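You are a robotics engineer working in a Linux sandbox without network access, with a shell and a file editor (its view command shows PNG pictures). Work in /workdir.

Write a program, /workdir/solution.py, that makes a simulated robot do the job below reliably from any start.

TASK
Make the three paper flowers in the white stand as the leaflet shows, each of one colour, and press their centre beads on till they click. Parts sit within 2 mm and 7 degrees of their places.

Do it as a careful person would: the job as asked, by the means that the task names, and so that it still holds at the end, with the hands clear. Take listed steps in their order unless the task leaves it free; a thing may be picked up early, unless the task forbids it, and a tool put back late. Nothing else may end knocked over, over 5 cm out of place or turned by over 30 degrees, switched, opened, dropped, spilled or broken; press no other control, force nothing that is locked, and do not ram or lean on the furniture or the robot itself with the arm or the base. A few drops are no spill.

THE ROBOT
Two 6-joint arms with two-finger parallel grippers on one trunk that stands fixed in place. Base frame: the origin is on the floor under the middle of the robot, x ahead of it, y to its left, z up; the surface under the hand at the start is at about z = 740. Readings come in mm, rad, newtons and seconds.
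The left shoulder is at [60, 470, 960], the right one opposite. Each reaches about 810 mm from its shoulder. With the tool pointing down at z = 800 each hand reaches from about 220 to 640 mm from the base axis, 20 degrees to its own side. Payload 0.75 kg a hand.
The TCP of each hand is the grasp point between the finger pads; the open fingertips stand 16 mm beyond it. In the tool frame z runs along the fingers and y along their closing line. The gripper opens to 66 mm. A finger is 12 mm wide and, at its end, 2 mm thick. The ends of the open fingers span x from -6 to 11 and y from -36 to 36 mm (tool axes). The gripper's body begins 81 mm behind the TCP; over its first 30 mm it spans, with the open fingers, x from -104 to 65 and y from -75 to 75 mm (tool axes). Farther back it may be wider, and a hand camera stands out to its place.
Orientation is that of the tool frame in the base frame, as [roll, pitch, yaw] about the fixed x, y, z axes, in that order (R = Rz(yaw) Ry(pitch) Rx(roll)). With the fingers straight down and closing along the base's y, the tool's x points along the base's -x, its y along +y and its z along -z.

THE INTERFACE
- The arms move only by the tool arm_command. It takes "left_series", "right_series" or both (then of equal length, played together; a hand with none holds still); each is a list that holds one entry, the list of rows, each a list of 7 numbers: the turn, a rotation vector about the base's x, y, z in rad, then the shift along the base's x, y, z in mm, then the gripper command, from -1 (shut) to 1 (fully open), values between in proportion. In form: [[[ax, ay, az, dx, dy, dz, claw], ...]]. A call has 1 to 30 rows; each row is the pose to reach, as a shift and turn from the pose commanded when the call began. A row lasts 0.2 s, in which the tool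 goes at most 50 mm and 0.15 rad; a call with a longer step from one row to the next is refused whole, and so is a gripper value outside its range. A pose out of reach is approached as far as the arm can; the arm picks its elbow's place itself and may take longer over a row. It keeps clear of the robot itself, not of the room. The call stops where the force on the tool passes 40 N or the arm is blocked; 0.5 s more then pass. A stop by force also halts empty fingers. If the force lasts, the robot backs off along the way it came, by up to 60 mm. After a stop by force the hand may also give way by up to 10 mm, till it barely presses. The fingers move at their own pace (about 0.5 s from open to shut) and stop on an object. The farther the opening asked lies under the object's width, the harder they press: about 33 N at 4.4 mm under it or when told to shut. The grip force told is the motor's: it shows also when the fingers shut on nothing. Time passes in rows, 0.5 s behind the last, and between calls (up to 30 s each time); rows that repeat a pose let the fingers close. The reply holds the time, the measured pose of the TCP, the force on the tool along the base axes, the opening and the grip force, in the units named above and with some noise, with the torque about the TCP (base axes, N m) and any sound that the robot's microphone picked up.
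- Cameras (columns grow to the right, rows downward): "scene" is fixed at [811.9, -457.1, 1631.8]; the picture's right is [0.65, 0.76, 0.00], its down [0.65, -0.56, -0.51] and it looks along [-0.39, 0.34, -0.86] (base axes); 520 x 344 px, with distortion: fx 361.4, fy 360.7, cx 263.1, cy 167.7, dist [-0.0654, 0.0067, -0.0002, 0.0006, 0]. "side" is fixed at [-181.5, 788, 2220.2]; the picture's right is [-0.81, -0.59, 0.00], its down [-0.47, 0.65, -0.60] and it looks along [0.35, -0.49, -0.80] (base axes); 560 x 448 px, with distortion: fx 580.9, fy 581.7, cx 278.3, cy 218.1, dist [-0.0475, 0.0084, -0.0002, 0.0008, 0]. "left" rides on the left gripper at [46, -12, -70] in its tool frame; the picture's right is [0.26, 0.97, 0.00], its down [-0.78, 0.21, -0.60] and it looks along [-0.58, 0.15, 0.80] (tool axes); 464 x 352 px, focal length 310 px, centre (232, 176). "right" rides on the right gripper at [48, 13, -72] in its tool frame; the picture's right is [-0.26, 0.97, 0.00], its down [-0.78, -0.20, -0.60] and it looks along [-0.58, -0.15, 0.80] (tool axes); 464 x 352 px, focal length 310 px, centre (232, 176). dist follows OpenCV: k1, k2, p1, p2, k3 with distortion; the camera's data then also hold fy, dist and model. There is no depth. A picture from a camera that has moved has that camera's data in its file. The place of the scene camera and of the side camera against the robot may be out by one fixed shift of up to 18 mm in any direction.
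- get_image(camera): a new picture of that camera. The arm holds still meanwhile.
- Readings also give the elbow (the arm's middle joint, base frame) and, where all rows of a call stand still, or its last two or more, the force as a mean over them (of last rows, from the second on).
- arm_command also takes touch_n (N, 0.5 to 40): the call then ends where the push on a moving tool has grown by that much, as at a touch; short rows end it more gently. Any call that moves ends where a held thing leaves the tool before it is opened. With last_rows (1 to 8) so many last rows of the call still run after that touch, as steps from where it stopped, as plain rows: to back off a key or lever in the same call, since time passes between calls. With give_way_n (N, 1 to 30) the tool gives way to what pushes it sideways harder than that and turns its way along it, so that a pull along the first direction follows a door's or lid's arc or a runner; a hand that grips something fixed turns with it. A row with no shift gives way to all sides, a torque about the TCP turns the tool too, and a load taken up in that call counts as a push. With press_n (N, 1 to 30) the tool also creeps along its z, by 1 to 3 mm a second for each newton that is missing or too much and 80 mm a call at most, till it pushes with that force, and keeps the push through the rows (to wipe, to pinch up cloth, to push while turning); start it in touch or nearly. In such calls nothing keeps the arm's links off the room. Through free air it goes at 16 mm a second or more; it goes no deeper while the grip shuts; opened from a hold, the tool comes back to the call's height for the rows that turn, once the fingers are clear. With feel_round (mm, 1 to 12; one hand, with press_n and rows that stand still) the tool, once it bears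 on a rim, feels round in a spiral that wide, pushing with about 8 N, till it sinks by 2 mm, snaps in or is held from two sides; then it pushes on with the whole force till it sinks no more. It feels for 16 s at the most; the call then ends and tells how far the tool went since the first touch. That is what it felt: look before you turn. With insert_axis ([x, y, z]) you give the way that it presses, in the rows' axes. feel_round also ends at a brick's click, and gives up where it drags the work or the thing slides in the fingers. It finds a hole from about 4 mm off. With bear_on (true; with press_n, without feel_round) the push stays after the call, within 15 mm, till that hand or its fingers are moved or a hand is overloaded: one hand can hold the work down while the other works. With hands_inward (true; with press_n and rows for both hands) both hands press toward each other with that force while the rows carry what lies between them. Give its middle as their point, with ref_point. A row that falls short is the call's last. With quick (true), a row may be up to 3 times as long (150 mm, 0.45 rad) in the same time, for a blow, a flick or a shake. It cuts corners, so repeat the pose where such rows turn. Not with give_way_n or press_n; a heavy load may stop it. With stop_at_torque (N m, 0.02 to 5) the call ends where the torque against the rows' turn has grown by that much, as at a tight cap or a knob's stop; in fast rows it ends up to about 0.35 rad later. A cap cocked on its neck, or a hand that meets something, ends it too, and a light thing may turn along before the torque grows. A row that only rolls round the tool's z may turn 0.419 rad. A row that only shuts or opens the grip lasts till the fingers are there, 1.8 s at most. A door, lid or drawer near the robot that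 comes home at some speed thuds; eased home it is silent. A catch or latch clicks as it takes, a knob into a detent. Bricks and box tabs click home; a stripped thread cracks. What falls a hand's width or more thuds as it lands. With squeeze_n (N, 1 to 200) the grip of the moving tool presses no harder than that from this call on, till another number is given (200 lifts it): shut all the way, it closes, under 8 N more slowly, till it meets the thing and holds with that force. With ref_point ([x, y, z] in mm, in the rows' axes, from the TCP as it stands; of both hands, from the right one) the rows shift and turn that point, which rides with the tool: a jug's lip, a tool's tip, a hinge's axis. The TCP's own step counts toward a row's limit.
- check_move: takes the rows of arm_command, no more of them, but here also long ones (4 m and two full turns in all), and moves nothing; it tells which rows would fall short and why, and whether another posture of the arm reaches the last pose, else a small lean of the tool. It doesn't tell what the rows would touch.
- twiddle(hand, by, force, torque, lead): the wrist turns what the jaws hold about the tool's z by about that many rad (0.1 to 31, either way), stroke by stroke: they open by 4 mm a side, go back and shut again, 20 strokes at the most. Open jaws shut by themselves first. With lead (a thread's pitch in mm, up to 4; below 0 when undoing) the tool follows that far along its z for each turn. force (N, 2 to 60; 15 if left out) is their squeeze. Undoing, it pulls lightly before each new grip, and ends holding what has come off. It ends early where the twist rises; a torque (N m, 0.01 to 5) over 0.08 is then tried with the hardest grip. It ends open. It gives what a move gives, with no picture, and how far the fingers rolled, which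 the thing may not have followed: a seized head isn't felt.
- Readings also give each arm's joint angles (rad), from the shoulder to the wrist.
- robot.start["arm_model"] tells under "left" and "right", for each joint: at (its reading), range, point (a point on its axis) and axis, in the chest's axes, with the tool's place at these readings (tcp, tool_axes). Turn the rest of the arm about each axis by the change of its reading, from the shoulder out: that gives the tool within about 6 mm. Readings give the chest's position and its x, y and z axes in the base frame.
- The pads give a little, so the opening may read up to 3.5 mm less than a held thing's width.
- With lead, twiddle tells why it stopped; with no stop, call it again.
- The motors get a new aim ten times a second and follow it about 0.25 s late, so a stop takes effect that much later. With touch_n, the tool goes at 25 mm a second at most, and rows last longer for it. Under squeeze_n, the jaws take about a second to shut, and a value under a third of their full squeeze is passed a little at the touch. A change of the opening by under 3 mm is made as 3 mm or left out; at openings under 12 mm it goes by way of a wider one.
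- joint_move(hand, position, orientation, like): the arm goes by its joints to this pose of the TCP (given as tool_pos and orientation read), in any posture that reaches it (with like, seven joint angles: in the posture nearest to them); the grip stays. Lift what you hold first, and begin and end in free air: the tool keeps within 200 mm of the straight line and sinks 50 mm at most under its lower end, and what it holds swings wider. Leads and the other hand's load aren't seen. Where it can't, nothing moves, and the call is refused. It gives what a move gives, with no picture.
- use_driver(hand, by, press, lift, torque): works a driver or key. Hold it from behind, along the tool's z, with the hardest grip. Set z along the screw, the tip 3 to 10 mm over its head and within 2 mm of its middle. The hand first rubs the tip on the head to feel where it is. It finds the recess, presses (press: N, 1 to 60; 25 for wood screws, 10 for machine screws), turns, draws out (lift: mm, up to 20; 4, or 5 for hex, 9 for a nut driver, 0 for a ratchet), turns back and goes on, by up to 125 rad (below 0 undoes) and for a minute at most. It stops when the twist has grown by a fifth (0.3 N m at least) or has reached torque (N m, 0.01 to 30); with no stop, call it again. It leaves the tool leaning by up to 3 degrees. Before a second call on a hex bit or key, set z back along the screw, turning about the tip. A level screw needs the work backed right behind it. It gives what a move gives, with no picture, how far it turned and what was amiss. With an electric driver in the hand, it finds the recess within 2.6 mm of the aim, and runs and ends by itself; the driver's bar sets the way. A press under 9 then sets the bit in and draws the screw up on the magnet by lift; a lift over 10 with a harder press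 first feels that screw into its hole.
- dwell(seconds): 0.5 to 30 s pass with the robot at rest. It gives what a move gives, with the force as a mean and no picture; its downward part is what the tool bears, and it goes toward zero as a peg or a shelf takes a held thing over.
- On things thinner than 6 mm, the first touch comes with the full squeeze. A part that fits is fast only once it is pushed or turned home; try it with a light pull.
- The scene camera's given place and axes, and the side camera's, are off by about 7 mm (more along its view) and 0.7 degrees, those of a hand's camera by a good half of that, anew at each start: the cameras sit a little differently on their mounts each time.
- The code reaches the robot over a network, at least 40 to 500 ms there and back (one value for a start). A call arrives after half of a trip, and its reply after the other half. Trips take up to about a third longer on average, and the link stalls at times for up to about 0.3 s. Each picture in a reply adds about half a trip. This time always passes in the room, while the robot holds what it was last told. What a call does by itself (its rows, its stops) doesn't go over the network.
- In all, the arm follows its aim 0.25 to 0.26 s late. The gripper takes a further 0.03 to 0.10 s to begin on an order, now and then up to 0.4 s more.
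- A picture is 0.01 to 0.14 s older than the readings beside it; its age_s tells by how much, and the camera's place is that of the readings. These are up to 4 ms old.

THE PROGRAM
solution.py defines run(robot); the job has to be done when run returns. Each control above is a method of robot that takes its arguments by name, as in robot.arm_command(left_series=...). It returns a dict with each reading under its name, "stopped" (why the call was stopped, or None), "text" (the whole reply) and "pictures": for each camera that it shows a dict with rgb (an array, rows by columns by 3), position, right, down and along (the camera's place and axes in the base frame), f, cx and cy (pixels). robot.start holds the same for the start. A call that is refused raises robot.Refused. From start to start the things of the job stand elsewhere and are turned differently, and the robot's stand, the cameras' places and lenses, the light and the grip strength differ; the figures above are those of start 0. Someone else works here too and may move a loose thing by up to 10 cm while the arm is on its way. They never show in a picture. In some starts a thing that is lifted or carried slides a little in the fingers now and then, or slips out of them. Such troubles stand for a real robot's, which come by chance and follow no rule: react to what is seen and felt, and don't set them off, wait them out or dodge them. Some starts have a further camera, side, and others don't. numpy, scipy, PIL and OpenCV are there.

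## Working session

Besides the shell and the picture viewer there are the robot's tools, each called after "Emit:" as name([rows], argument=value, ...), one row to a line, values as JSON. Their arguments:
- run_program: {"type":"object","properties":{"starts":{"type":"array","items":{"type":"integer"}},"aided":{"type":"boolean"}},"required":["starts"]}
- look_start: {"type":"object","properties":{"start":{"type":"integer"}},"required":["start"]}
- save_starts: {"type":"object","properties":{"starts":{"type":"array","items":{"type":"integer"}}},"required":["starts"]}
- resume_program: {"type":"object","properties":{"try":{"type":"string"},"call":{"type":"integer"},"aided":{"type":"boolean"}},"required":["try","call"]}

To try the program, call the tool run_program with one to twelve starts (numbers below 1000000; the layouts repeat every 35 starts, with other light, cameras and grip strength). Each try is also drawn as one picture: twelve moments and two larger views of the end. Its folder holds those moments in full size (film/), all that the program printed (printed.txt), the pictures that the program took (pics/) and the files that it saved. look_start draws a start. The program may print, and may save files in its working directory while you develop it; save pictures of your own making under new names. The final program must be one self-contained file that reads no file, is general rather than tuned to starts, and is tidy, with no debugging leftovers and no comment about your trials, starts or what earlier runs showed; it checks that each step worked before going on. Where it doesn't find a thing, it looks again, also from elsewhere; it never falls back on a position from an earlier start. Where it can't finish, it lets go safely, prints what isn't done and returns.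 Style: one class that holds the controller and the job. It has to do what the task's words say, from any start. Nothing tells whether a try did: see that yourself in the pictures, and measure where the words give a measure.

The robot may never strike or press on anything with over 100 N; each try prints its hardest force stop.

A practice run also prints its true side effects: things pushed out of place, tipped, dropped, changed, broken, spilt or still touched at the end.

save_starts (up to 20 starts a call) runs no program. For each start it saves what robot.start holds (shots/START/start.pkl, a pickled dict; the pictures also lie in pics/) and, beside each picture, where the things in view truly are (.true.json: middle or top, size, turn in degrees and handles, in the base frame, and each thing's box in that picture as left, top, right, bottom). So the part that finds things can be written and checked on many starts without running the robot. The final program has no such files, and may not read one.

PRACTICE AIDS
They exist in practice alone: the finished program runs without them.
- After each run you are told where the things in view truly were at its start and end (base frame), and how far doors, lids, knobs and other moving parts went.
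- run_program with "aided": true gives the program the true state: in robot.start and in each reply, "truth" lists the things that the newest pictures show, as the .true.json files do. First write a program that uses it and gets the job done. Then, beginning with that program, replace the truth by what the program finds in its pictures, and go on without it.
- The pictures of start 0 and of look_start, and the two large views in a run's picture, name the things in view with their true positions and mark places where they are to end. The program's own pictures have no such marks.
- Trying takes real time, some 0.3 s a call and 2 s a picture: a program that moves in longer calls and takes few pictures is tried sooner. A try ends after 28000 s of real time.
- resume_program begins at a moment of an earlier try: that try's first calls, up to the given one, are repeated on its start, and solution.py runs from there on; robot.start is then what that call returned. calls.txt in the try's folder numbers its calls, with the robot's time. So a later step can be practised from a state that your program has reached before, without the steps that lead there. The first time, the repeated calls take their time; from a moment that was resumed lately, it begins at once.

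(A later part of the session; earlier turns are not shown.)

```bash
cd /workdir; cat src/g_stock.py src/h_plan.py
```

```text
    # ------------------------------------------------------------ knowing the table

    def survey(self):
        """Looks at the whole table with both hands, learns the arms' errors and finds the things."""
        for side, arm in self.arms.items():
            if not arm.parked:
                self.park(side)
        offset, sighted = self.new_offset(), True
        for side, arm in self.arms.items():
            shots = self.look_round(side, offset)
            white = white_of([shot.image * arm.white for shot in shots])
            for shot in shots:
                shot.image *= arm.white / white
            arm.white = white
            self.overview += shots
            sighted &= self.find_fingers(side, [shot for shot in self.overview if shot.side == side])
        if not (sighted and self.calibrate()):
            raise RuntimeError("the pictures don't yet tell where the cameras are")
        self.find_furniture()
        self.stand.pose = find_bare_stand([without(shot, easel_body(self.easel)) for shot in self.overview])
        if self.stand.pose is None:
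            raise RuntimeError("the stand isn't seen")
        self.stand.sure = True
        if self.stand.pose[1, 0] < 0:
            self.stand.pose = self.stand.pose @ frame(axes=rotation(2, np.pi))
        self.spot_parts(self.parts, self.overview)

    def find_furniture(self):
        """Finds the two boards with their pegs, the leaflet, and where the table is bare."""
        self.boards, self.easel, self.plain = find_boards(self.overview), find_easel(self.overview), plainness(self.overview)
        pegs = [apply(board, box_corners(*rows, [BOARD_Z + 2.5])) for board, rows in zip(self.boards, PEGS)]
        leaflet = [[8 + 130 * rise, y, TABLE_Z + 260 * rise] for rise in np.linspace(0, 1, 15) for y in np.linspace(-200, 200, 21)]
        prop = box_corners((50, 90, 130, 170), (-195, 195), (TABLE_Z + 10, TABLE_Z + 40))
        self.fixtures = np.r_[balls(apply(self.easel, np.r_[leaflet, prop]), 15), balls(np.concatenate(pegs), 3)]

    def floor_under(self, points, margin=2.0):
        """The height of the stand's top, a board or else the table under points."""
        def over(pose, half):
            return (np.abs(apply(invert(pose), points)[..., :2]) < np.add(half, margin)).all(-1)

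        on_board = np.any([over(board, BOARD_HALF) for board in self.boards], 0)
        return np.where(over(self.stand.pose, STAND_HALF), STAND_Z, np.where(on_board, BOARD_Z, TABLE_Z))

    def settled(self, kind, pose):
        """A loose part's fitted pose, set flat or on its side on the floor if it is nearly so.

        The height of its rim tells whether a cup or collar is upside down.
        """
        shape, middle = SHAPES[kind], apply(pose, SHAPES[kind].centre)
        if middle[2] > STAND_Z + 40 and kind != "stem":
            return pose
        if kind in ("collar", *CUPS) and abs(pose[2, 2]) > 0.985:
            rim = apply(pose, (shape.height - 0.5) * UP)
            low = rim[2] - self.floor_under(rim) < 0.45 * shape.height or pose[2, 2] < 0
            axes = rotation(2, heading(pose[:, 0])) @ rotation(0, np.pi * low)
            middle = rim + axes @ (shape.centre - (shape.height - 0.5) * UP)
        elif pose[2, 2] > (0.75 if kind in ROUND else 0.985):
            axes = rotation(2, heading(pose[:, 0]))
        elif kind in ROUND and abs(pose[2, 2]) < 0.75 - 0.6 * (kind == "stem"):
            axes = side_axes(kind, heading(pose[:, 2]))
        else:
            return pose
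        rest = resting(shape, middle, axes, self.floor_under(middle))
        return rest if abs(apply(rest, shape.centre)[2] - middle[2]) < 4.5 else frame(middle - axes @ shape.centre, axes)

    def lookalikes(self, part):
        return [other for other in self.resting_parts(but=part) if other.colour == part.colour]

    def alone(self, shot, part):
        """The picture without the known things that could be taken for a part."""
        return without(shot, *(outline_of(other) for other in self.lookalikes(part)))

    def clear_for(self, shot, part, floor):
        """The picture without what could hide a loose part on a floor, or be taken for it."""
        bodies = [outline_of(other) for other in self.resting_parts(but=part) if not (other.kind == "card" and other.placed)
                  and (other.colour == part.colour or part.kind in ("card", "stem")
                       or (other.placed and outline_of(other)[:, 2].max() > floor + 30))]
        if floor < STAND_Z - 20:
            bodies += [apply(self.stand.pose, SHAPES["stand"].points), *self.blocks]
        elif part.colour == "green":
            shot = without_moss(shot, apply(self.stand.pose, SHAPES["stand"].points))
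        return without(shot, easel_body(self.easel), *bodies)

    def floors(self):
        """The heights at which a loose part may lie, each with the cells of the grid where it may."""
        over_stand = self.floor_under(np.dstack([GRID, GRID[..., :1]])) == STAND_Z
        tips = [self.pin_top(flower) for flower in self.flowers if self.laid("collar", flower)]
        return [(BOARD_Z - 3, ~over_stand), (STAND_Z, over_stand), *((tip[2] - 15, length(GRID - tip[:2]) < 40) for tip in tips)]

    def spot_parts(self, parts, shots, doubt=0.0):
        """Gives a place to those of some parts that the pictures show, with an outline that fits fairly or leaves some doubt."""
        for kinds in (["card"], ["stem"], ["collar"], CUPS, ["bead"]):
            for colour in TINTS:
                missing = [part for part in parts if part.kind in kinds and part.colour == colour]
                for miss, kind, pose in self.sightings(missing, shots, doubt) if missing else ():
                    part = next((part for part in missing if part.kind == kind and part.pose is None), None)
                    if part:
                        part.pose, part.miss, part.sure = pose, miss, kind != "bead"

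    def sightings(self, parts, shots, doubt):
        """Where the pictures show some parts of one colour, as (miss, kind, pose), the best first."""
        kinds, colour, found = [part.kind for part in parts], parts[0].colour, []
        views = [self.alone(without(shot, easel_body(self.easel)), parts[0]) for shot in shots]
        if kinds == ["card"]:
            for floor in (CARD_Z, BOARD_Z, TABLE_Z, STAND_Z):
                face = find_card(views, floor + 3)
                if face is not None:
                    pose, miss = fit(SHAPES["card"], [colour], shifted(face, -3 * UP), best_views(views, SHAPES["card"], face, 5),
                                     (3, 1e-3, 1e-4, 0.03), (3, 1.5))
                    found.append((miss + 0.02 * (floor != CARD_Z), "card", pose))
            return sorted(found, key=lambda sighting: sighting[0])
        if "stem" in kinds:
            found = [(0.0, "stem", pose) for pose in find_standing_stems(views) if parts[0].last is None
                     or any(length((block.mean(0) - pose[:3, 3])[:2]) < 10 for block in self.blocks)][:len(kinds)]
            for _, _, pose in found:
                self.fixtures = np.r_[self.fixtures, balls(pose[:3, 3] + box_corners((-6, 6), (-6, 6), (6, 16)), 7)]
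                self.blocks.append(block_under(pose))
            shots = [without(shot, *(apply(pose, rings((9, 0), (9, STEM))) for _, _, pose in found)) for shot in shots]
        for floor, allowed in self.floors():
            left = list((Counter(kinds) - Counter(kind for miss, kind, _ in found if miss < 0.1 or len(kinds) > 1)).elements())
            if left:
                loose = find_loose([self.clear_for(shot, parts[0], floor) for shot in shots], colour, left, floor, allowed,
                                   FAIR_MISS[kinds[0]] + 0.05 + doubt * (floor <= STAND_Z))
                found += [(miss, kind, self.settled(kind, pose)) for miss, kind, pose in loose]
        return sorted(found, key=lambda sighting: sighting[0])

    def patches(self, part, shots):
        """The likeliest spots at which the pictures show a part's colour and no known thing is."""
        found = []
        for floor, allowed in self.floors():
            likely = patchiness([self.clear_for(shot, part, floor) for shot in shots], part.colour, floor) * allowed
            found += [(on_grid(likely, place[None])[0], np.r_[place, floor + 10]) for place in peaks(likely, 0.1, 50, 2)]
        print('patches', [(round(float(a), 2), b.round().tolist()) for a, b in found])  # DEBUG
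        return [spot for _, spot in sorted(found, key=lambda patch: -patch[0])[:2]]

    def viewpoints(self, side, points, distance, tilts, obstacles):
        """Tool poses from which the camera looks at some points, and their costs. Tilts (degrees) map to costs."""
        arm = self.arms[side]
        axes = leaning(np.tile(np.arange(24) * np.pi / 12, len(tilts)), np.radians(np.repeat(list(tilts), 24)))
        eye = arm.model.mount[:3, 3]
        poses = frame(points.mean(0) - axes @ (eye + distance * unit(FINGERTIPS + [4, 0, 0] - eye)), axes)
        costs = self.pose_costs(side, poses, OPEN, obstacles, 10, least=12) + np.repeat(list(tilts.values()), 24)
        costs += 0.1 * length(self.joints_for(side, poses) - arm.joints)
        costs -= 3 * sample(self.free_view(side, OPEN), self.seen_from(side, poses, points)).mean(-1)
        return poses[np.isfinite(costs)], costs[np.isfinite(costs)]

    def views_of(self, points, distance, count=2):
        """Pictures of some points from different directions, taken one by one, by an empty hand if it gets there."""
        points = np.atleast_2d(points)
        target = points.mean(0)
        sides = sorted(SIDES, key=lambda side: length(target - SHOULDER[side]) + 120 * self.arms[side].parked
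                       + 900 * bool(self.arms[side].held))
        ways = np.zeros((0, 3))
        for side in sides:
            arm = self.arms[side]
            poses, costs = self.viewpoints(side, points, distance, DOWNWARD, self.obstacles())
            for pose in poses[np.argsort(costs)]:
                way = unit(apply(pose, arm.model.mount[:3, 3]) - target)
                if len(ways) < count and (length(ways - way) > 0.35).all():
                    if not arm.held:
                        self.set_opening(side, OPEN)
                    self.travel(side, pose)
                    ways = np.r_[ways, [way]]
                    yield self.past_load(self.look(side))

    def close_views(self, point):
        """Pictures of a point from above; the first is from where an empty hand stands, if that is just over it."""
        for side, arm in self.arms.items():
            if not arm.held and length(apply(self.tool_pose(side), FINGERTIPS) - point - 30 * UP) < 45:
                yield self.look(side)
        yield from self.views_of(point, 130)

    def searches(self, spot):
        """Ever wider rounds of pictures: of a spot, if one is given, and then of the whole table."""
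        if spot is not None:
            yield list(self.views_of(spot, 280, 3))
        offset = self.new_offset()
        for side in SIDES if spot is None or spot[1] > 0 else SIDES[::-1]:
            if not self.arms[side].held:
                yield self.look_round(side, offset)

    def examine(self, part, spot, doubt):
        """Looks closely for a part at a spot; returns whether it was found. If it lies awkwardly, it is pushed free."""
        shots = []
        for shot in self.views_of(spot, 270 if SHAPES[part.kind].size > 60 else 140, 3):
            shots.append(shot)
            if len(shots) == 2:
                self.spot_parts([part], shots)
                if (part.pose is not None and part.miss < 0.08) or not (part.pose is not None or self.patches(part, shots)):
                    break
                part.pose = None
        else:
            self.spot_parts([part], shots, doubt)
        part.sure = part.pose is not None and (part.miss < FAIR_MISS[part.kind] + 0.05 or not doubt)
        if part.pose is not None and not part.sure:
            self.shove(part)
        return part.pose is not None

    def locate(self, part):
        """Finds a loose part: from close by where it was last, else from farther off, else on the whole table."""
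        centre = SHAPES[part.kind].centre
        last = part.last if part.pose is None else apply(part.pose, centre)
        known, part.pose, part.sure, part.last = part.pose is not None, None, False, last
        if known and self.examine(part, last, 0.0):
            return
        for shots in self.searches(last):
            self.spot_parts([part], shots)
            spots = [] if part.pose is None else [apply(part.pose, centre)]
            part.pose, part.sure = None, False
            spots += [spot for spot in self.patches(part, shots) if all(length(spot - other) > 40 for other in spots)]
            if any(self.examine(part, spot, 0.35 * (part.kind in ("collar", *CUPS))) for spot in spots):
                return
        part.last = None
        raise RuntimeError(f"a {part.colour} {NAMES[part.kind]} isn't seen")

    def move_stand(self, pose):
        """Notes the stand's pose, turned like the one known before, for it and for all that it holds."""
        pose = pose @ frame(axes=rotation(2, np.pi * (pose[:3, 0] @ self.stand.pose[:3, 0] < 0)))
        for part in self.parts:
            if part.placed:
                part.pose = pose @ invert(self.stand.pose) @ part.pose
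        self.stand.pose, self.stand.sure = pose, True

    def locate_stand(self):
        """Finds the stand again, near where it was; returns whether it has moved."""
        middle = self.stand.pose[:3, 3]
        shots = [without(shot, easel_body(self.easel)) for x in (-PITCH, PITCH)
                 for shot in self.views_of(apply(self.stand.pose, [x, 0, 0]), 330)]
        near = length(GRID - middle[:2]) < 130
        pose = find_dressed_stand(shots, near) if self.parts[0].placed else find_bare_stand(shots, near)
        if pose is None:
            raise RuntimeError("the stand isn't seen")
        before = apply(self.stand.pose, SHAPES["stand"].points)
        self.move_stand(pose)
        for shot in shots:
            rim = find_rim(without(shot, *(as_balls(part.kind, part.pose)[:, :3] for part in self.resting_parts()
                                           if part.kind != "card")), self.stand.pose)
            if rim is not None:
                self.move_stand(frame(on_level(shot, project(shot, rim[:3, 3]), STAND_Z), rim[:3, :3]))
                break
        for flower in self.flowers:
            flower.lean = np.zeros(3)
        print('stand', _p(self.stand.pose), rim is not None)  # DEBUG
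        return length(apply(self.stand.pose, SHAPES["stand"].points) - before).max() > 4

    # ------------------------------------------------------------ choosing grasps

    def pose_costs(self, side, poses, opening, obstacles, headroom, slack=0.0, least=0.0, keep=None):
        """How poor tool poses are, for the arm and for the room round the hand; infinite for those that won't do.

        Slack (0 to 1) widens the joints' ranges, and least is the gap that the hand needs. With keep, only so many poses
        along the last axis are considered: those that suit the arm best.
        """
        costs = sum(strain(self.joints_for(side, shifted(poses, up * UP)), slack) for up in (0, headroom))
        ends = apply(poses, finger_ends(opening))
        if keep:
            costs[costs > np.sort(costs, -1)[..., :keep].max(-1, keepdims=True)] = np.inf
        able = np.isfinite(costs)
        if able.any():
            gaps = np.minimum(*(self.room(side, shifted(poses[able], up * UP), opening, obstacles, load=False)
                                for up in (0, 20)))
            clear = (ends[able][..., 2] - self.floor_under(ends[able])).min(-1) > 0.5 - 1.5 * slack
            costs[able] += np.where(clear & (gaps > least), 2 * np.exp(np.minimum(max(least, 0) - gaps, 9) / 4), np.inf)
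        return costs

    def take_costs(self, part, pose, slack=0.0, keep=None):
        """The costs of picking a part up from a pose, by hand, grasp and turn."""
        table, obstacles = GRASPS[part.kind], self.obstacles(but=part)
        usable = table.fallen == has_fallen(part.kind, pose)
        tools = pose @ table.symmetry @ table.poses[usable, None]
        costs = np.full((len(SIDES), len(usable), len(table.symmetry)), np.inf)
        for k, side in enumerate(SIDES):
            costs[k, usable] = self.pose_costs(side, tools, span(part.kind, pose, slack)[1], obstacles, 40, slack, -3 * slack, keep)
        if part.kind in ROUND:
            costs[:, usable] += np.where(np.abs(tools[..., 2, 1]) < 0.1, 0, np.inf)
        return costs + table.costs[:, None]

    def give_costs(self, side, part, grasps, goal, leans=None, slack=0.0, keep=None):
        """Tool poses that bring a part to a goal, and their costs, by grasp and then by turn and lean.

        A part that will right itself may be let go leaning about the fingers' closing line.
        """
        shape, table, leans = SHAPES[part.kind], GRASPS[part.kind], leans or {0: 0.0}
        leant = grasps[:, None] @ frame(axes=rotation(1, np.radians(list(leans))))
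        tools = (goal @ table.symmetry[:, None] @ leant[:, None]).reshape(len(grasps), -1, 4, 4)
        carried = tools @ invert(grasps)[:, None]
        shifts = apply(goal, shape.centre) - apply(carried, shape.centre)
        shifts[..., 2] = lowest(shape, goal) - (carried[..., 2, :] @ np.c_[shape.hull, np.ones(len(shape.hull))].T).min(-1)
        tools, opening, obstacles = shifted(tools, shifts), min(table.width + 6, OPEN), self.obstacles(but=part)
        ends = apply(tools, finger_ends(opening))
        lowest_corner = (tools[..., 2, :] @ np.c_[hand_corners(0), np.ones(40)].T).min(-1)
        lifts = np.maximum((self.floor_under(ends) + 1 - ends[..., 2]).max(-1), np.maximum(BOARD_Z + 3 - lowest_corner, 0))
        tools = shifted(tools, lifts[..., None] * UP)
        if part.kind == "bead":
            obstacles = obstacles[length(obstacles[:, :2] - goal[:2, 3]) > SHAPES["small"].radius + 3]
        costs = self.pose_costs(side, tools, opening, obstacles, 35, slack, -2.5 * slack, keep)
        if part.kind == "stem" and goal[2, 2] > 0.9:
            costs[~looks_down(tools)] = np.inf
        return tools, costs + lifts / 2 + np.tile(list(leans.values()), len(table.symmetry))

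    def goal_costs(self, part, goal, leans=None, keep=None):
        """The cost of bringing a part to a goal, by hand and grasp."""
        return np.array([self.give_costs(side, part, GRASPS[part.kind].poses, goal, leans, keep=keep)[1].min(1) for side in SIDES])

    def final_costs(self, part, flower):
        """The cost of putting a part in its place, by hand and grasp.

        The camera has to see that place from above, and a bead goes on only if it was taken upright.
        """
        table, costs = GRASPS[part.kind], self.goal_costs(part, self.release_pose(part.kind, flower))
        return np.where(looks_down(table.poses) & ~(table.fallen & (part.kind != "stem")), costs, np.inf)

    def rests(self, part, lying):
        """Poses at which a part can be put down on the bare table, within reach of both hands or close to one.

        A stem stands only in a free hole, and the card can also lie across the stand.
        """
        shape = SHAPES[part.kind]
        if part.kind == "stem" and not lying:
            return [self.seat("stem", flower) for flower in self.flowers if not self.stem_in(flower, but=part)]
        cells = GRID[::6, ::6].reshape(-1, 2)
        obstacles = self.obstacles(but=part)
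        gaps = np.minimum(on_grid(self.plain, cells), (cdist(cells, obstacles[:, :2]) - obstacles[:, 3]).min(1))
        cells, gaps = cells[gaps > shape.radius + 10], gaps[gaps > shape.radius + 10]
        reaches = np.array([length(cells - SHOULDER[side][:2]) for side in SIDES])
        cramped = 3 * np.maximum(shape.radius + 45 - gaps, 0)
        places = []
        for merit, count in ((reaches.max(0), 3 if lying else 8), *((np.abs(reach - 400), 2 if lying else 4) for reach in reaches)):
            costs = merit + cramped
            for _ in range(min(count, len(cells))):
                places.append(cells[np.argmin(costs)])
                costs = costs + 1000 * (length(cells - places[-1]) < 35)
        if lying:
            turns = [side_axes(part.kind, angle) for angle in np.arange(12) * np.pi / 6]
        else:
            turns = rotation(2, {"card": np.arange(8) * np.pi / 8, "bead": [0]}.get(part.kind, [0, SIXTH / 2]))
        poses = [resting(shape, place, axes, self.floor_under(np.r_[place, 0])) for place in places for axes in turns]
        bodies = [as_balls(part.kind, pose) for pose in poses]
        free = [pose for pose, body in zip(poses, bodies) if (on_grid(self.plain, body) > body[:, 3] + 4).all()
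                and (cdist(body[::3, :2], obstacles[:, :2]) - obstacles[:, 3]).min() > 10]
        return free + [self.stand.pose @ frame([x, 0, 0], rotation(2, angle)) for x in (-50, 0, 50)
                       for angle in np.radians(np.arange(40, 141, 20)) if part.kind == "card"]

    def detours(self, part, flower, lying):
        """Rests for a part, what it costs to go on from each, and what it costs to go on by them from each grasp."""
        rests = self.rests(part, False) + (self.rests(part, True) if lying else [])
        if not rests:
            return Record(rests=[], onward=[], costs=np.full((len(SIDES), len(GRASPS[part.kind].poses)), np.inf))
        takes = np.array([self.take_costs(part, rest, keep=3).min(2) for rest in rests])
        gives = np.array([self.goal_costs(part, *release_at(part, rest), keep=3) for rest in rests])
        costs = final = self.final_costs(part, flower)
        for _ in range(3):
            onward = (takes + np.minimum(final, costs)).min((1, 2)) + RELAY
            costs = (gives + onward[:, None, None]).min(0)
        return Record(rests=rests, onward=onward, costs=costs)

    def plan(self, part, flower):
        """The hand and grasp with which to take a part to its place, or first to a rest."""
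        table, roomy = GRASPS[part.kind], self.take_costs(part, part.pose)
        takes = np.minimum(roomy, self.take_costs(part, part.pose, slack=1.0) + SQUEEZE_IN)
        final = costs = self.final_costs(part, flower)
        detours = None
        for lying in (False, True)[:1 + (part.kind in ROUND and has_fallen(part.kind, part.pose))]:
            if (takes.min(2) + costs).min() > RELAY * (1 + 2 * lying):
                detours = self.detours(part, flower, lying)
                costs = np.minimum(final, detours.costs)
        totals = takes + costs[..., None]
        if totals.min() == np.inf:
            part.sure = False
            raise RuntimeError(f"no grasp is found for a {part.colour} {NAMES[part.kind]}")
        hand, grasp, turned = np.unravel_index(np.argmin(totals), totals.shape)
        print('plan', part.kind, SIDES[hand], 'cost %.1f' % totals.min(), 'take %.1f' % takes[hand, grasp, turned], 'grasp', grasp, 'relay' if final[hand, grasp] > costs[hand, grasp] else 'direct')  # DEBUG
        return Record(side=SIDES[hand], grasp=table.symmetry[turned] @ table.poses[grasp],
                      slack=roomy[hand, grasp, turned] > takes[hand, grasp, turned],
                      detours=detours if final[hand, grasp] > costs[hand, grasp] else None)

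    def choose(self, parts, flower):
        """Of some like parts, the one to use for a flower, minding the flowers that still need one."""
        if len(parts) == 1:
            return parts[0]
        flowers = [flower] + [other for other in self.flowers if other is not flower and not self.laid(parts[0].kind, other)]
        takes = [self.take_costs(part, part.pose).min(2) for part in parts]
        finals = [self.final_costs(parts[0], each) for each in flowers[:len(parts)]]
        costs = [[min((take + final).min(), 2 * RELAY + min(take.min(), 50)) for take in takes] for final in finals]
        return parts[linear_sum_assignment(costs * np.linspace(1.2, 1, len(parts))[:, None])[1][0]]

    def seat(self, kind, flower):
        """Where a part belongs."""
        if kind == "card":
            return shifted(self.stand.pose, -RECESS * UP)
        height, spin, _ = STACK[kind]
        return self.stand.pose @ frame([flower.x, 0, height - flower.depth], rotation(2, spin))

    def release_pose(self, kind, flower):
        """Where a part is let go, to drop into its place."""
        if kind == "stem":
            return shifted(self.seat(kind, flower), (flower.depth - RECESS - ENTRY) * UP)
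        return shifted(self.seat(kind, flower), (RECESS + 5.0 if kind == "card" else STACK[kind][2]) * UP)

    def on_pin(self, kind, flower):
        """Where a part lies on a flower's stem as that leans."""
        return shifted(self.seat(kind, flower), flower.lean * STACK[kind][0] / STEM)

    def laid(self, kind, flower):
        """The part that has been put in a place, or None."""
        return next((part for part in self.parts if part.kind == kind and part.placed is (flower or self.stand)), None)

    def laid_under(self, kind, flower):
        """The part that a flower's part of some kind rests on."""
        kinds = list(STACK)
        return self.laid(kinds[kinds.index(kind) - 1], flower)

    def stem_in(self, flower, but=None):
        """The stem, save one, that stands in a flower's hole, or None."""
        return next((part for part in self.resting_parts(but) if part.kind == "stem" and part.pose[2, 2] > 0.9
                     and length(part.pose[:3, 3] - self.seat("stem", flower)[:3, 3]) < 12), None)

    def pin_top(self, flower):
        return apply(self.seat("stem", flower), STEM * UP) + flower.lean
```

```bash
cd /workdir; cat src/b_shapes.py; cat dev/rec.py dev/full.py dev/mk.sh
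```

```text
# ---------------------------------------------------------------- the parts

# Each colour's hue (degrees) and least strength in the plane of log(red / green) and log(blue / green).
TINTS = {"purple": (66, 0.17), "pink": (24, 0.16), "yellow": (-78, 0.31), "green": (-125, 0.25),
         "wood": (-48, 0.2), "brown": (-39, 0.22)}
COLOURS = ("pink", "yellow", "purple")
SIXTH = np.pi / 3
STAND_Z = 787.0
CARD_Z = 756.0
BOARD_HALF = (140.0, 125.0)
STAND_HALF = (105.0, 34.0)
PEGS = (((-88, 0, 88), (-82, 0, 82)), ((-44, 26, 96), (0,)))
PITCH = 70.0
RECESS = 3.0
STEM = 126.0
SHOULDER_Z = 100.0
BLOCK = 22.0


def ring(radius, height, x=0.0, count=24):
    angles = np.arange(count) * 2 * np.pi / count
    return np.stack([x + radius * np.cos(angles), radius * np.sin(angles), np.full(count, float(height))], 1)


def rings(*profile):
    return np.concatenate([ring(radius, height) for radius, height in profile])


def box_corners(xs, ys, zs):
    return np.array([(x, y, z) for x in xs for y in ys for z in zs], float)


def balls(points, radius):
    return np.c_[points, np.full(len(points), float(radius))]


def make_shape(solids, sheets=(), holes=(), **facts):
    """A silhouette model: convex solids, thin sheets (polygons) and holes (pairs of rings).

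    Its balls (x, y, z, radius), given among the facts, stand for it as an obstacle.
    """
    pieces = [*solids, *sheets, *(rim for hole in holes for rim in hole)]
    points = np.concatenate(pieces)
    low, high = points.min(0), points.max(0)
    return Record(points=points, hull=points[ConvexHull(points).vertices], cuts=np.cumsum([len(piece) for piece in pieces])[:-1],
                  solids=len(solids), sheets=len(sheets), centre=(low + high) / 2, size=float((high - low).max()), **facts)


def petal_shape(radii, half_angles, heights, hub):
    """Six petals, the first along x, round a hub with a hole."""
    sheets = []
    for k in range(6):
        angles = k * SIXTH + np.outer(half_angles, np.linspace(-1, 1, 5))
        grid = np.stack([radii[:, None] * np.cos(angles), radii[:, None] * np.sin(angles),
                         np.broadcast_to(heights[:, None], angles.shape)], -1)
        sheets += [np.concatenate([inner, outer[::-1]]) for inner, outer in zip(grid, grid[1:])]
    body = np.r_[balls(ring(radii[-1] - 2, heights[-1] - 2, count=30), 2),
                 balls(ring(radii[4] - 2, heights[4] - 1, count=18), 2), balls(ring(4, 3, count=3), 3)]
    return make_shape([rings((7, 0), (7, hub))], sheets, [(ring(2.95, 0), ring(2.95, hub))],
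                      radius=radii[-1], height=max(heights[-1], hub), hub=hub, profile=(radii, heights), balls=body)


def cup_shape(radius, height, foot, curve, slit, corner, bluntness, bulge):
    t = np.array([0, .2, .4, .58, .7, .8, .88, .94, .98, 1])
    radii = 6.5 + (radius - 6.5) * (t + bulge * t * (1 - t))
    gap = np.interp(t, [0, corner], [slit, slit / 4])
    rounding = np.sqrt(np.clip(1 - np.clip((t - corner) / (1 - corner), 0, 1) ** bluntness, 0, 1))
    return petal_shape(radii, (SIXTH / 2 - gap / 2 / radii) * rounding, foot + (height - foot) * t ** curve, 5.0)


def collar_shape():
    t = np.array([0, .15, .3, .5, .65, .78, .87, .94, .98, 1])
    along = 6.5 + 20.5 * t
    across = 6.62 * np.clip(np.sin(np.pi * (0.07 + 0.93 * t)), 0, 1) ** 0.47
    return petal_shape(np.hypot(along, across), np.arctan2(across, along), 6 + 1.8 * t ** 2, 7.8)


def bead_shape(radius=7.5, waist=11.0, height=18.5):
    dome = [(radius * np.cos(a), waist + (height - waist) * np.sin(a)) for a in np.linspace(0, 1.45, 7)]
    return make_shape([rings((radius - 0.2, 0), (radius, 0.4), *dome)], radius=radius, height=height,
                      balls=balls(box_corners([0], [0], [6.5, 11.5]), 8))


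def stem_shape():
    """The green stalk; its wooden pin counts as an obstacle only."""
    solids = [rings((3.1, 0), (3.5, 0.5), (3.5, 92)), rings((3.5, 92), (7, SHOULDER_Z - 0.5), (7, SHOULDER_Z))]
    body = np.r_[balls(box_corners([0], [0], np.arange(3, STEM, 6)), 3.7), [[0, 0, SHOULDER_Z - 3, 7]]]
    return make_shape(solids, radius=3.5, height=STEM, balls=body)


def card_shape():
    holes = [(ring(5.5, 0, x), ring(5.5, 3, x)) for x in (-PITCH, 0, PITCH)]
    return make_shape([box_corners((-98, 98), (-27, 27), (0, 3))], holes=holes, radius=27.0, height=3.0,
                      balls=balls(box_corners(np.linspace(-95, 95, 25), np.linspace(-24, 24, 5), [0]), 3.5))


def stand_shape():
    """The stand, with its origin in the middle of its top."""
    xs, ys, zs = np.linspace(-101, 101, 26), np.linspace(-30, 30, 9), (-4, -16, -28, -40)
    body = np.r_[box_corners(xs, ys[[0, -1]], zs), box_corners(xs[[0, -1]], ys[1:-1], zs), box_corners(xs[1:-1:2], ys[2:-2:2], [-4])]
    return make_shape([box_corners((-105, 105), (-34, 34), (-1, 0))], balls=balls(body, 4.5))


SHAPES = {
    "stand": stand_shape(),
    "card": card_shape(),
    "stem": stem_shape(),
    "bead": bead_shape(),
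    "collar": collar_shape(),
    "large": cup_shape(28.0, 13, 2.08, 2.04, 2.0, 0.48, 4.07, 0.60),
    "middle": cup_shape(21.5, 13, 1.77, 2.01, 1.1, 0.51, 3.47, 0.55),
    "small": cup_shape(15.5, 12, 2.45, 2.34, 1.0, 0.58, 3.51, 0.47),
}
CUPS = ("large", "middle", "small")


def as_balls(kind, pose):
    body = SHAPES[kind].balls
    return np.c_[apply(pose, body[:, :3]), body[:, 3]]


def outline_of(part):
    """Points that enclose a part, with a margin."""
    body = as_balls(part.kind, part.pose)
    return (body[:, None, :3] + (body[:, None, 3:] + 2) * box_corners(*[(-1, 1)] * 3)).reshape(-1, 3)


def finger_shape(opening, roots=True):
    """Both fingers in the tool frame: a wedge each, and the block that it grows from."""
    pieces = [np.r_[box_corners((-1.4, 8.7), (0, 0.2), (16,)), box_corners((-18.9, 18.7), (4.5, 22.1), (-34,))]]
    if roots:
        pieces.append(np.r_[box_corners((-15, 20), (7, 37), (-32,)), box_corners((-15, 29), (7, 37), (-52,))])
    return make_shape([(piece + [0, opening / 2, 0]) * [1, sign, 1] for piece in pieces for sign in (1, -1)])


# How far beyond the TCP the fingertips meet a thing.
TIP = 18.5
# The hand behind the fingers, as boxes (x from, x to, half width, z from, z to): slides, camera, bracket, wrist.
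HAND_BOXES = ((-32, 32, 75, -115, -78), (20, 68, 36, -115, -60), (-106, -20, 26, -142, -88), (-45, 45, 50, -245, -111))


def hand_gap(points, opening):
    """At least how far points, given in the tool frame, lie from the hand."""
    x, y, z = points[..., 0], np.abs(points[..., 1]), points[..., 2]
    back, out = np.maximum(16 - z, 0), y - opening / 2
    gap = np.max([z - TIP, back - 52, 0.98 * (x - 8.7 - 0.2 * back), 0.94 * (-1.4 - 0.35 * back - x),
                  -out, 0.92 * (out - 2 - 0.41 * back)], 0)
    for x0, x1, half, z0, z1 in ((-19, 29, opening / 2 + 37, -80, -32), *HAND_BOXES):
        beyond = np.maximum([np.maximum(x0 - x, x - x1), y - half, np.maximum(z0 - z, z - z1)], 0)
        gap = np.minimum(gap, np.sqrt((beyond ** 2).sum(0)))
    return gap


def hand_corners(opening):
    boxes = ((-19, 29, opening / 2 + 37, -80, -32), *HAND_BOXES)
    return np.concatenate([box_corners((x0, x1), (-half, half), (z0, z1)) for x0, x1, half, z0, z1 in boxes])


def body_gap(side, poses, opening):
    """How far the hand keeps from the robot's own stand and from the arm's base, at poses as they are read."""
    corners, angles = apply(poses, np.r_[finger_ends(opening), hand_corners(opening)]), np.linspace(0, np.pi / 2, 7)
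    beyond = (corners - BODY_EDGE) @ np.array([np.cos(angles), 0 * angles, np.sin(angles)])
    edge = beyond.reshape(len(poses), -1, 8, len(angles)).min(2).max(2) - [14, 14, 2, 8, -3, 8, -8]
    offsets = corners - SHOULDER[side] + 60 * UP
    offsets[..., 2] = np.maximum(offsets[..., 2], 0)
    return np.minimum(edge.min(1), length(offsets).min(1) - 95)


def arm_balls(side, joints):
    """A hand and its forearm as obstacles."""
    tool = forward(side, joints)
    hand = np.array([(0, 0, 0, 38), (0, 0, -50, 70), (0, 0, -100, 85), (-70, 0, -115, 50), (0, 0, -165, 65)])
    elbow = SHOULDER[side] + rotation(2, joints[0]) @ rotation(1, joints[1])[:, 0] * LINKS[0]
    return np.r_[np.c_[apply(tool, hand[:, :3]), hand[:, 3]], balls(np.linspace(apply(tool, -LINKS[2] * UP), elbow, 6), 60)]


def finger_ends(opening):
    """Corners of the two fingertips and of the fingers a little way up."""
    corners = np.r_[box_corners((-1.4, 8.7), (0, 2), (TIP,)), box_corners((-4.9, 10.7), (0, 6), (6,))] + [0, opening / 2, 0]
    return np.r_[corners, corners * [1, -1, 1]]


def pinch_point(tilt, depth):
    """The middle of the fingers' faces at a height above their lowest corner, in the frame of the tilted tool."""
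    outline = np.array([[-18.9, 0, -34], [-1.4, 0, TIP], [8.7, 0, TIP], [18.7, 0, -34], [-18.9, 0, -34]])
    heights = outline @ leaning(0, tilt)[2]
    heights -= heights.min() + depth
    return np.mean([a + (b - a) * ha / (ha - hb)
                    for a, b, ha, hb in zip(outline, outline[1:], heights, heights[1:]) if ha * hb < 0], 0)


def pinches(places, spins, tilts, depths, lie=np.eye(4)):
    """Tool poses in the frame of a part that lies a certain way, each with a cost.

    Places (x and z), spins and tilts (degrees), and depths (of the fingertips under the place) map to costs.
    """
    return [(invert(lie) @ frame([x, 0, z], leaning(np.radians(spin), np.radians(tilt)))
             @ frame(-pinch_point(np.radians(tilt), depth)), places[x, z] + spins[spin] + tilts[tilt] + depths[depth])
            for x, z in places for spin in spins for tilt in tilts for depth in depths]


def petal_pinches(height, spins, depths):
    """Grasps across a cup or collar: the usual ones, and some with the very fingertips for a part that leans."""
    tilts = {30: 0, 23: 0.15, 34: 0.1, 38: 0.25, 15: 0.6, 43: 0.6, 50: 1.2, 5: 1.5, 60: 2.5, -10: 3, -36: 2, -45: 2}
    return pinches({(0, height): 0}, spins, tilts, depths) + [
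        (frame(height * UP, leaning(np.radians(spin), np.radians(tilt))) @ frame([-3.6, 0, -11.5]), spins[spin] + 2 + abs(tilt - 40) / 30)
        for spin in spins for tilt in (-100, -80, -60, -40, -25, 45, 55, 65, 75, 85, 95, 110)]


def grasp_table(width, gape, squeeze, turns, upright, fallen=()):
    """The ways to hold a part, which looks the same so many times in a full turn."""
    poses, costs = map(np.array, zip(*upright, *fallen))
    return Record(width=width, gape=gape, squeeze=squeeze, poses=poses, costs=costs,
                  fallen=np.arange(len(costs)) >= len(upright),
                  symmetry=frame(axes=rotation(2, np.arange(turns) * 2 * np.pi / turns)))


UPTURNED = frame(axes=rotation(0, np.pi))
ON_SIDE = frame(axes=rotation(1, np.pi / 2))
SIDE_TILTS = {-50: 0.3, -42: 0.1, -33: 0, -22: 0, 0: 0, 20: 0, 32: 0, 42: 0.1, 50: 0.4}
FLIP_TILTS = {50: 0, 43: 0.3, 36: 0.8, -46: 1}
GRASPS = {
    "card": grasp_table(54, OPEN, 6, 2, pinches(
        {(x, 1.5): (x / 40) ** 2 for x in (0, 25, -25, 50, -50, 75, -75)}, {0: 0},
        {20: 0, 10: 0.1, 30: 0.1, 0: 0.4, 38: 0.5, 45: 1.2, -15: 1, -30: 1.5, -42: 2}, {5.6: 0, 1.0: 4})),
    "stem": grasp_table(7, 36, 8, 24, pinches({(0, 79): 0}, {0: 0}, {55: 0, 48: 0.3, 62: 0.4}, {6.4: 0}),
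                        pinches({(78, 0): 0}, {0: 0, 180: 0}, SIDE_TILTS, {5.5: 0}, ON_SIDE)),
    "bead": grasp_table(15, 30, 15, 24,
                        pinches({(0, 11): 0}, {0: 0}, {30: 0, 22: 0.2, 38: 0.2, 12: 0.7, 45: 0.8, 53: 2.0}, {5.3: 0}),
                        pinches({(8, 0): 0, (10, 0): 0.4}, {0: 0, 180: 0}, SIDE_TILTS, {6: 0}, ON_SIDE)
                        + pinches({(9.2, 0): 2}, {90: 0, 270: 0}, {-25: 0, 0: 0, 25: 0, 40: 0.2}, {6: 0}, ON_SIDE)),
    "collar": grasp_table(54, OPEN, 5, 6, petal_pinches(7.3, {30: 0}, {6.7: 0, 4.5: 2})
                          + pinches({(-12, 7.3): 3}, {0: 0}, {30: 0, 20: 0.2, 36: 0.1, 41: 0.3, 50: 1.2}, {6.7: 0})
                          + pinches({(12, 7.3): 3}, {0: 0}, {-35: 1, -41: 1, -47: 1}, {6.7: 0}),
                          pinches({(0, -2): 0}, dict.fromkeys((0, 20, 40), 0), FLIP_TILTS, {3: 0}, UPTURNED)),
    **{kind: grasp_table(2 * SHAPES[kind].radius, min(2 * SHAPES[kind].radius + 14, OPEN), 5, 6,
                         petal_pinches(SHAPES[kind].height - 1, {30: 0, 0: 0.3, 15: 1, 45: 1}, {9: 0, 6: 1}),
                         pinches({(0, -SHAPES[kind].height + 3): 0}, {30: 0, 0: 0.3}, FLIP_TILTS, {2.6: 0}, UPTURNED))
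       for kind in CUPS},
}
# Grasps for a part that is on its pin, where the cup under it leaves the fingers little room.
TWISTS = {kind: grasp_table(GRASPS[kind].width, GRASPS[kind].width + gap, GRASPS[kind].squeeze, 24 if kind == "bead" else 6,
                            pinches({(0, height): 0}, {30: 0}, {30: 0, 20: 0.2, 38: 0.2, 5: 0.6, 46: 0.6}, {depth: 0}))
          for kind, gap, height, depth in (("collar", 12, 7.3, 6), ("large", 10, 12, 6), ("middle", 5, 12, 3.5),
                                           ("small", 5, 11, 3.5), ("bead", 8, 12.5, 1.5))}

# The parts of a flower in the leaflet's order: height over the stem's foot, turn from the stand's row,
# and how far over that height the part is let go.
STACK = {"stem": (0.0, 0.0, 0.0), "collar": (100.0, SIXTH / 2, 3.0), "large": (107.8, 0.0, 4.0),
         "middle": (110.8, SIXTH / 2, 7.0), "small": (113.8, 0.0, 7.5), "bead": (116.8, 0.0, 0.0)}
# Each flower's colour, its place along the stand's row, which runs to the robot's left, and its hole's depth.
FLOWERS = (("pink", PITCH, 39.0), ("purple", -PITCH, 39.0), ("yellow", 0.0, 21.0))
ROUND = ("stem", "bead")
NAMES = {"card": "card", "stem": "stem", "collar": "collar", "bead": "bead", **{kind: kind + " cup" for kind in CUPS}}
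# How deep a stem is led into its hole, and how far over the table a part is let go.
ENTRY = 14.0
DROP = 1.5
# The cost of one more grasp, and of a grasp with little room to spare.
RELAY = 5.0
SQUEEZE_IN = 4.0
TRIES_PER_GRASP = 3
# The mishaps that a step may have.
PATIENCE = 16
# By how much petals may be turned, and a flower's head be off its place, before that is put right.
ASKEW = 0.07
ASLANT = 3.0
# How far over its seat a bead lies before it clicks.
UNCLICKED = 1.3
# The force with which a fingertip bears on the card, in N.
NUDGE = 2.0
# The share of a part's outline that may disagree with a close picture.
FAIR_MISS = {"card": 0.15, "stem": 0.3, "bead": 0.25, "collar": 0.18, **dict.fromkeys(CUPS, 0.15)}


def has_fallen(kind, pose):
    """Whether a stem or bead lies on its side, or another part upside down."""
    return pose[2, 2] < (0.5 if kind in ROUND else -0.6)


def span(kind, pose, slack):
    """How wide a part is where it is taken, and how far the fingers open for it: less, where room is short."""
    width, gape = (14, 30) if kind == "collar" and has_fallen(kind, pose) else (GRASPS[kind].width, GRASPS[kind].gape)
    return width, gape - 0.48 * slack * (gape - width)


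def side_axes(kind, direction):
    """The axes of a stem or bead that lies on its side, with its top toward a direction."""
    return rotation(2, direction) @ rotation(1, np.pi / 2 - 0.035 * (kind == "stem"))


def release_at(part, rest):
    """Where a part is let go over a rest, and the leans (degrees) from which it falls into that, with their costs."""
    leans = {0: 0.0}
    if rest[2, 2] > 0.5 and part.kind not in ("card", "stem"):
        leans |= {12: 0.7, 23: 2.6}
        if part.kind != "bead":
            leans |= {38: 7.0} if part.pose[2, 2] > 0.5 else {38: 4.0, 55: 5.0, 70: 6.0, 80: 8.0}
    return shifted(rest, DROP * UP), leans | {-lean: cost for lean, cost in leans.items()}

import pickle as _pickle, time as _time, sys as _sys, traceback as _tb
np.set_printoptions(suppress=True,linewidth=200)
_LIMIT=2200
class _Rec:
    def __init__(s,r,first=0): s._r=r; s.start=r.start; s.Refused=r.Refused; s.log=[]; s.notes=[]; s.shots=[]; s.marks={}; s.t0=_time.time(); s.first=first
    def n(s): return s.first+len(s.log)
    def __getattr__(s,n):
        f=getattr(s._r,n)
        def g(**k):
            try: r=f(**k)
            except s.Refused as e: s.log.append((n,k,str(e))); print('REFUSED',n,e); raise
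            s.log.append((n,k,{a:b for a,b in r.items() if a!='pictures'}))
            if n!='get_image':
                for l in r['text'].split('\n'):
                    if l.strip() and not l.startswith(('left_','right_','chest','clock','taken','truth')) and 'allow a turn' not in l: print('  [%d]'%s.n(),l[:160])
            return r
        return g
def _light(s): return Record(**{**{k:v for k,v in vars(s).items() if k!='logs'},'image':s.image.astype(np.float16),'masks':{}})
def _snapshot(F):
    d=dict(F.__dict__); d['robot']=None; d['overview']=[1]; d['reply']=None; d['plain']=None
    keep={h:a.shot for h,a in F.arms.items()}
    for a in F.arms.values(): a.shot=a.shot and _light(a.shot)
    b=_pickle.dumps(d)
    for h,a in F.arms.items(): a.shot=keep[h]
    return b
def _restore(folder,call):
    F=Florist.__new__(Florist); base=_pickle.load(open(folder+'/base.pkl','rb')); F.__dict__=_pickle.loads(_pickle.load(open(folder+'/marks.pkl','rb'))[call]); F.overview,F.plain=base
    for s in F.overview+[a.shot for a in F.arms.values()]: s.image=s.image.astype(np.float32)
    return F
def _resume(robot,folder,call):
    F=_restore('/workdir/runs/'+folder,call); F.robot=_Rec(robot,call); F.take_readings(robot.start); return F
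def _save(F):
    r=F.robot
    _pickle.dump(([_light(s) for s in F.overview],F.plain),open('base.pkl','wb')); r.marks['end']=_snapshot(F); _pickle.dump(r.marks,open('marks.pkl','wb'))
    _pickle.dump(r.shots,open('shots.pkl','wb')); _pickle.dump((None,r.log,r.notes),open('log.pkl','wb'))
    print('calls',r.n(),'pics',len(r.shots),'clock',F.reply['clock'],'real s',round(_time.time()-r.t0),'cpu',round(_time.process_time()))
def _p(T):
    return '%s tilt %.1f az %.0f yaw %.1f'%(T[:3,3].round(1).tolist(),np.degrees(np.arccos(np.clip(abs(T[2,2]),0,1))),np.degrees(heading(T[:,2])),np.degrees(heading(T[:,0])))
_look=Florist.look
def _look2(self,side):
    s=_look(self,side); r=self.robot; s.call=r.n(); h=self.arms[side].held
    im=cv2.imencode('.png',np.clip(s.image*self.arms[side].white+.5,0,255).astype(np.uint8))[1]
    r.shots.append(Record(**{**vars(s),'image':im,'white':self.arms[side].white,'clear':np.packbits(s.clear),'masks':{},'held':h and (h.part.kind,h.part.colour,h.pose.copy()),'by':_sys._getframe(1).f_code.co_name}))
    print('   pic %d call %d %s %s'%(len(r.shots)-1,s.call,side,r.shots[-1].by)) if r.shots[-1].by!='look_round' else None
    return s
Florist.look=_look2
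_advance=Florist.advance
def _advance2(self,kind,flower):
    if self.reply['clock']>_LIMIT: raise TimeoutError('dev limit')
    r=self.robot; r.marks[r.n()]=_snapshot(self); print('== call %d t %.0f %s %s'%(r.n(),self.reply['clock'],kind,flower and flower.colour))
    return _advance(self,kind,flower)
Florist.advance=_advance2
_glide=Florist.glide
def _glide2(self,side,goal,point=FINGERTIPS,pace=8.0,rest=1,force=None):
    a=self.arms[side]; j0=a.joints; aim0=a.aim; m0=apply(self.tool_pose(side),point)-apply(goal,point); _glide(self,side,goal,point,pace,rest,force)
    self.robot.notes.append(dict(call=self.robot.n(),side=side,m0=m0,m1=apply(self.tool_pose(side),point)-apply(goal,point),rest=rest,force=force,j0=j0,j1=a.joints,aim0=aim0,aim=a.aim,goal=goal,point=point))
Florist.glide=_glide2
def _work(F):
    """runs the job with the printout in a file, and shows only its essentials"""
    out=_sys.stdout; _sys.stdout=open('trace.txt','w',buffering=1)
    try: F.work()
    except Exception: _tb.print_exc(file=_sys.stdout)
    finally:
        _save(F); _sys.stdout.close(); _sys.stdout=out
        L=open('trace.txt').read().split('\n'); T=[l[:110] for l in L if l.startswith(('Trouble','A ','The three','calls','Traceback'))]+[l for l in L if l.startswith('Not done')][:1]
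        print('\n'.join(T[-5:]))
def run(robot):
    _work(Florist(_Rec(robot)))
#!/bin/bash
cd /workdir; cat src/[a-y]*.py dev/rec.py "$@" > solution.py; python3 -m py_compile solution.py
```

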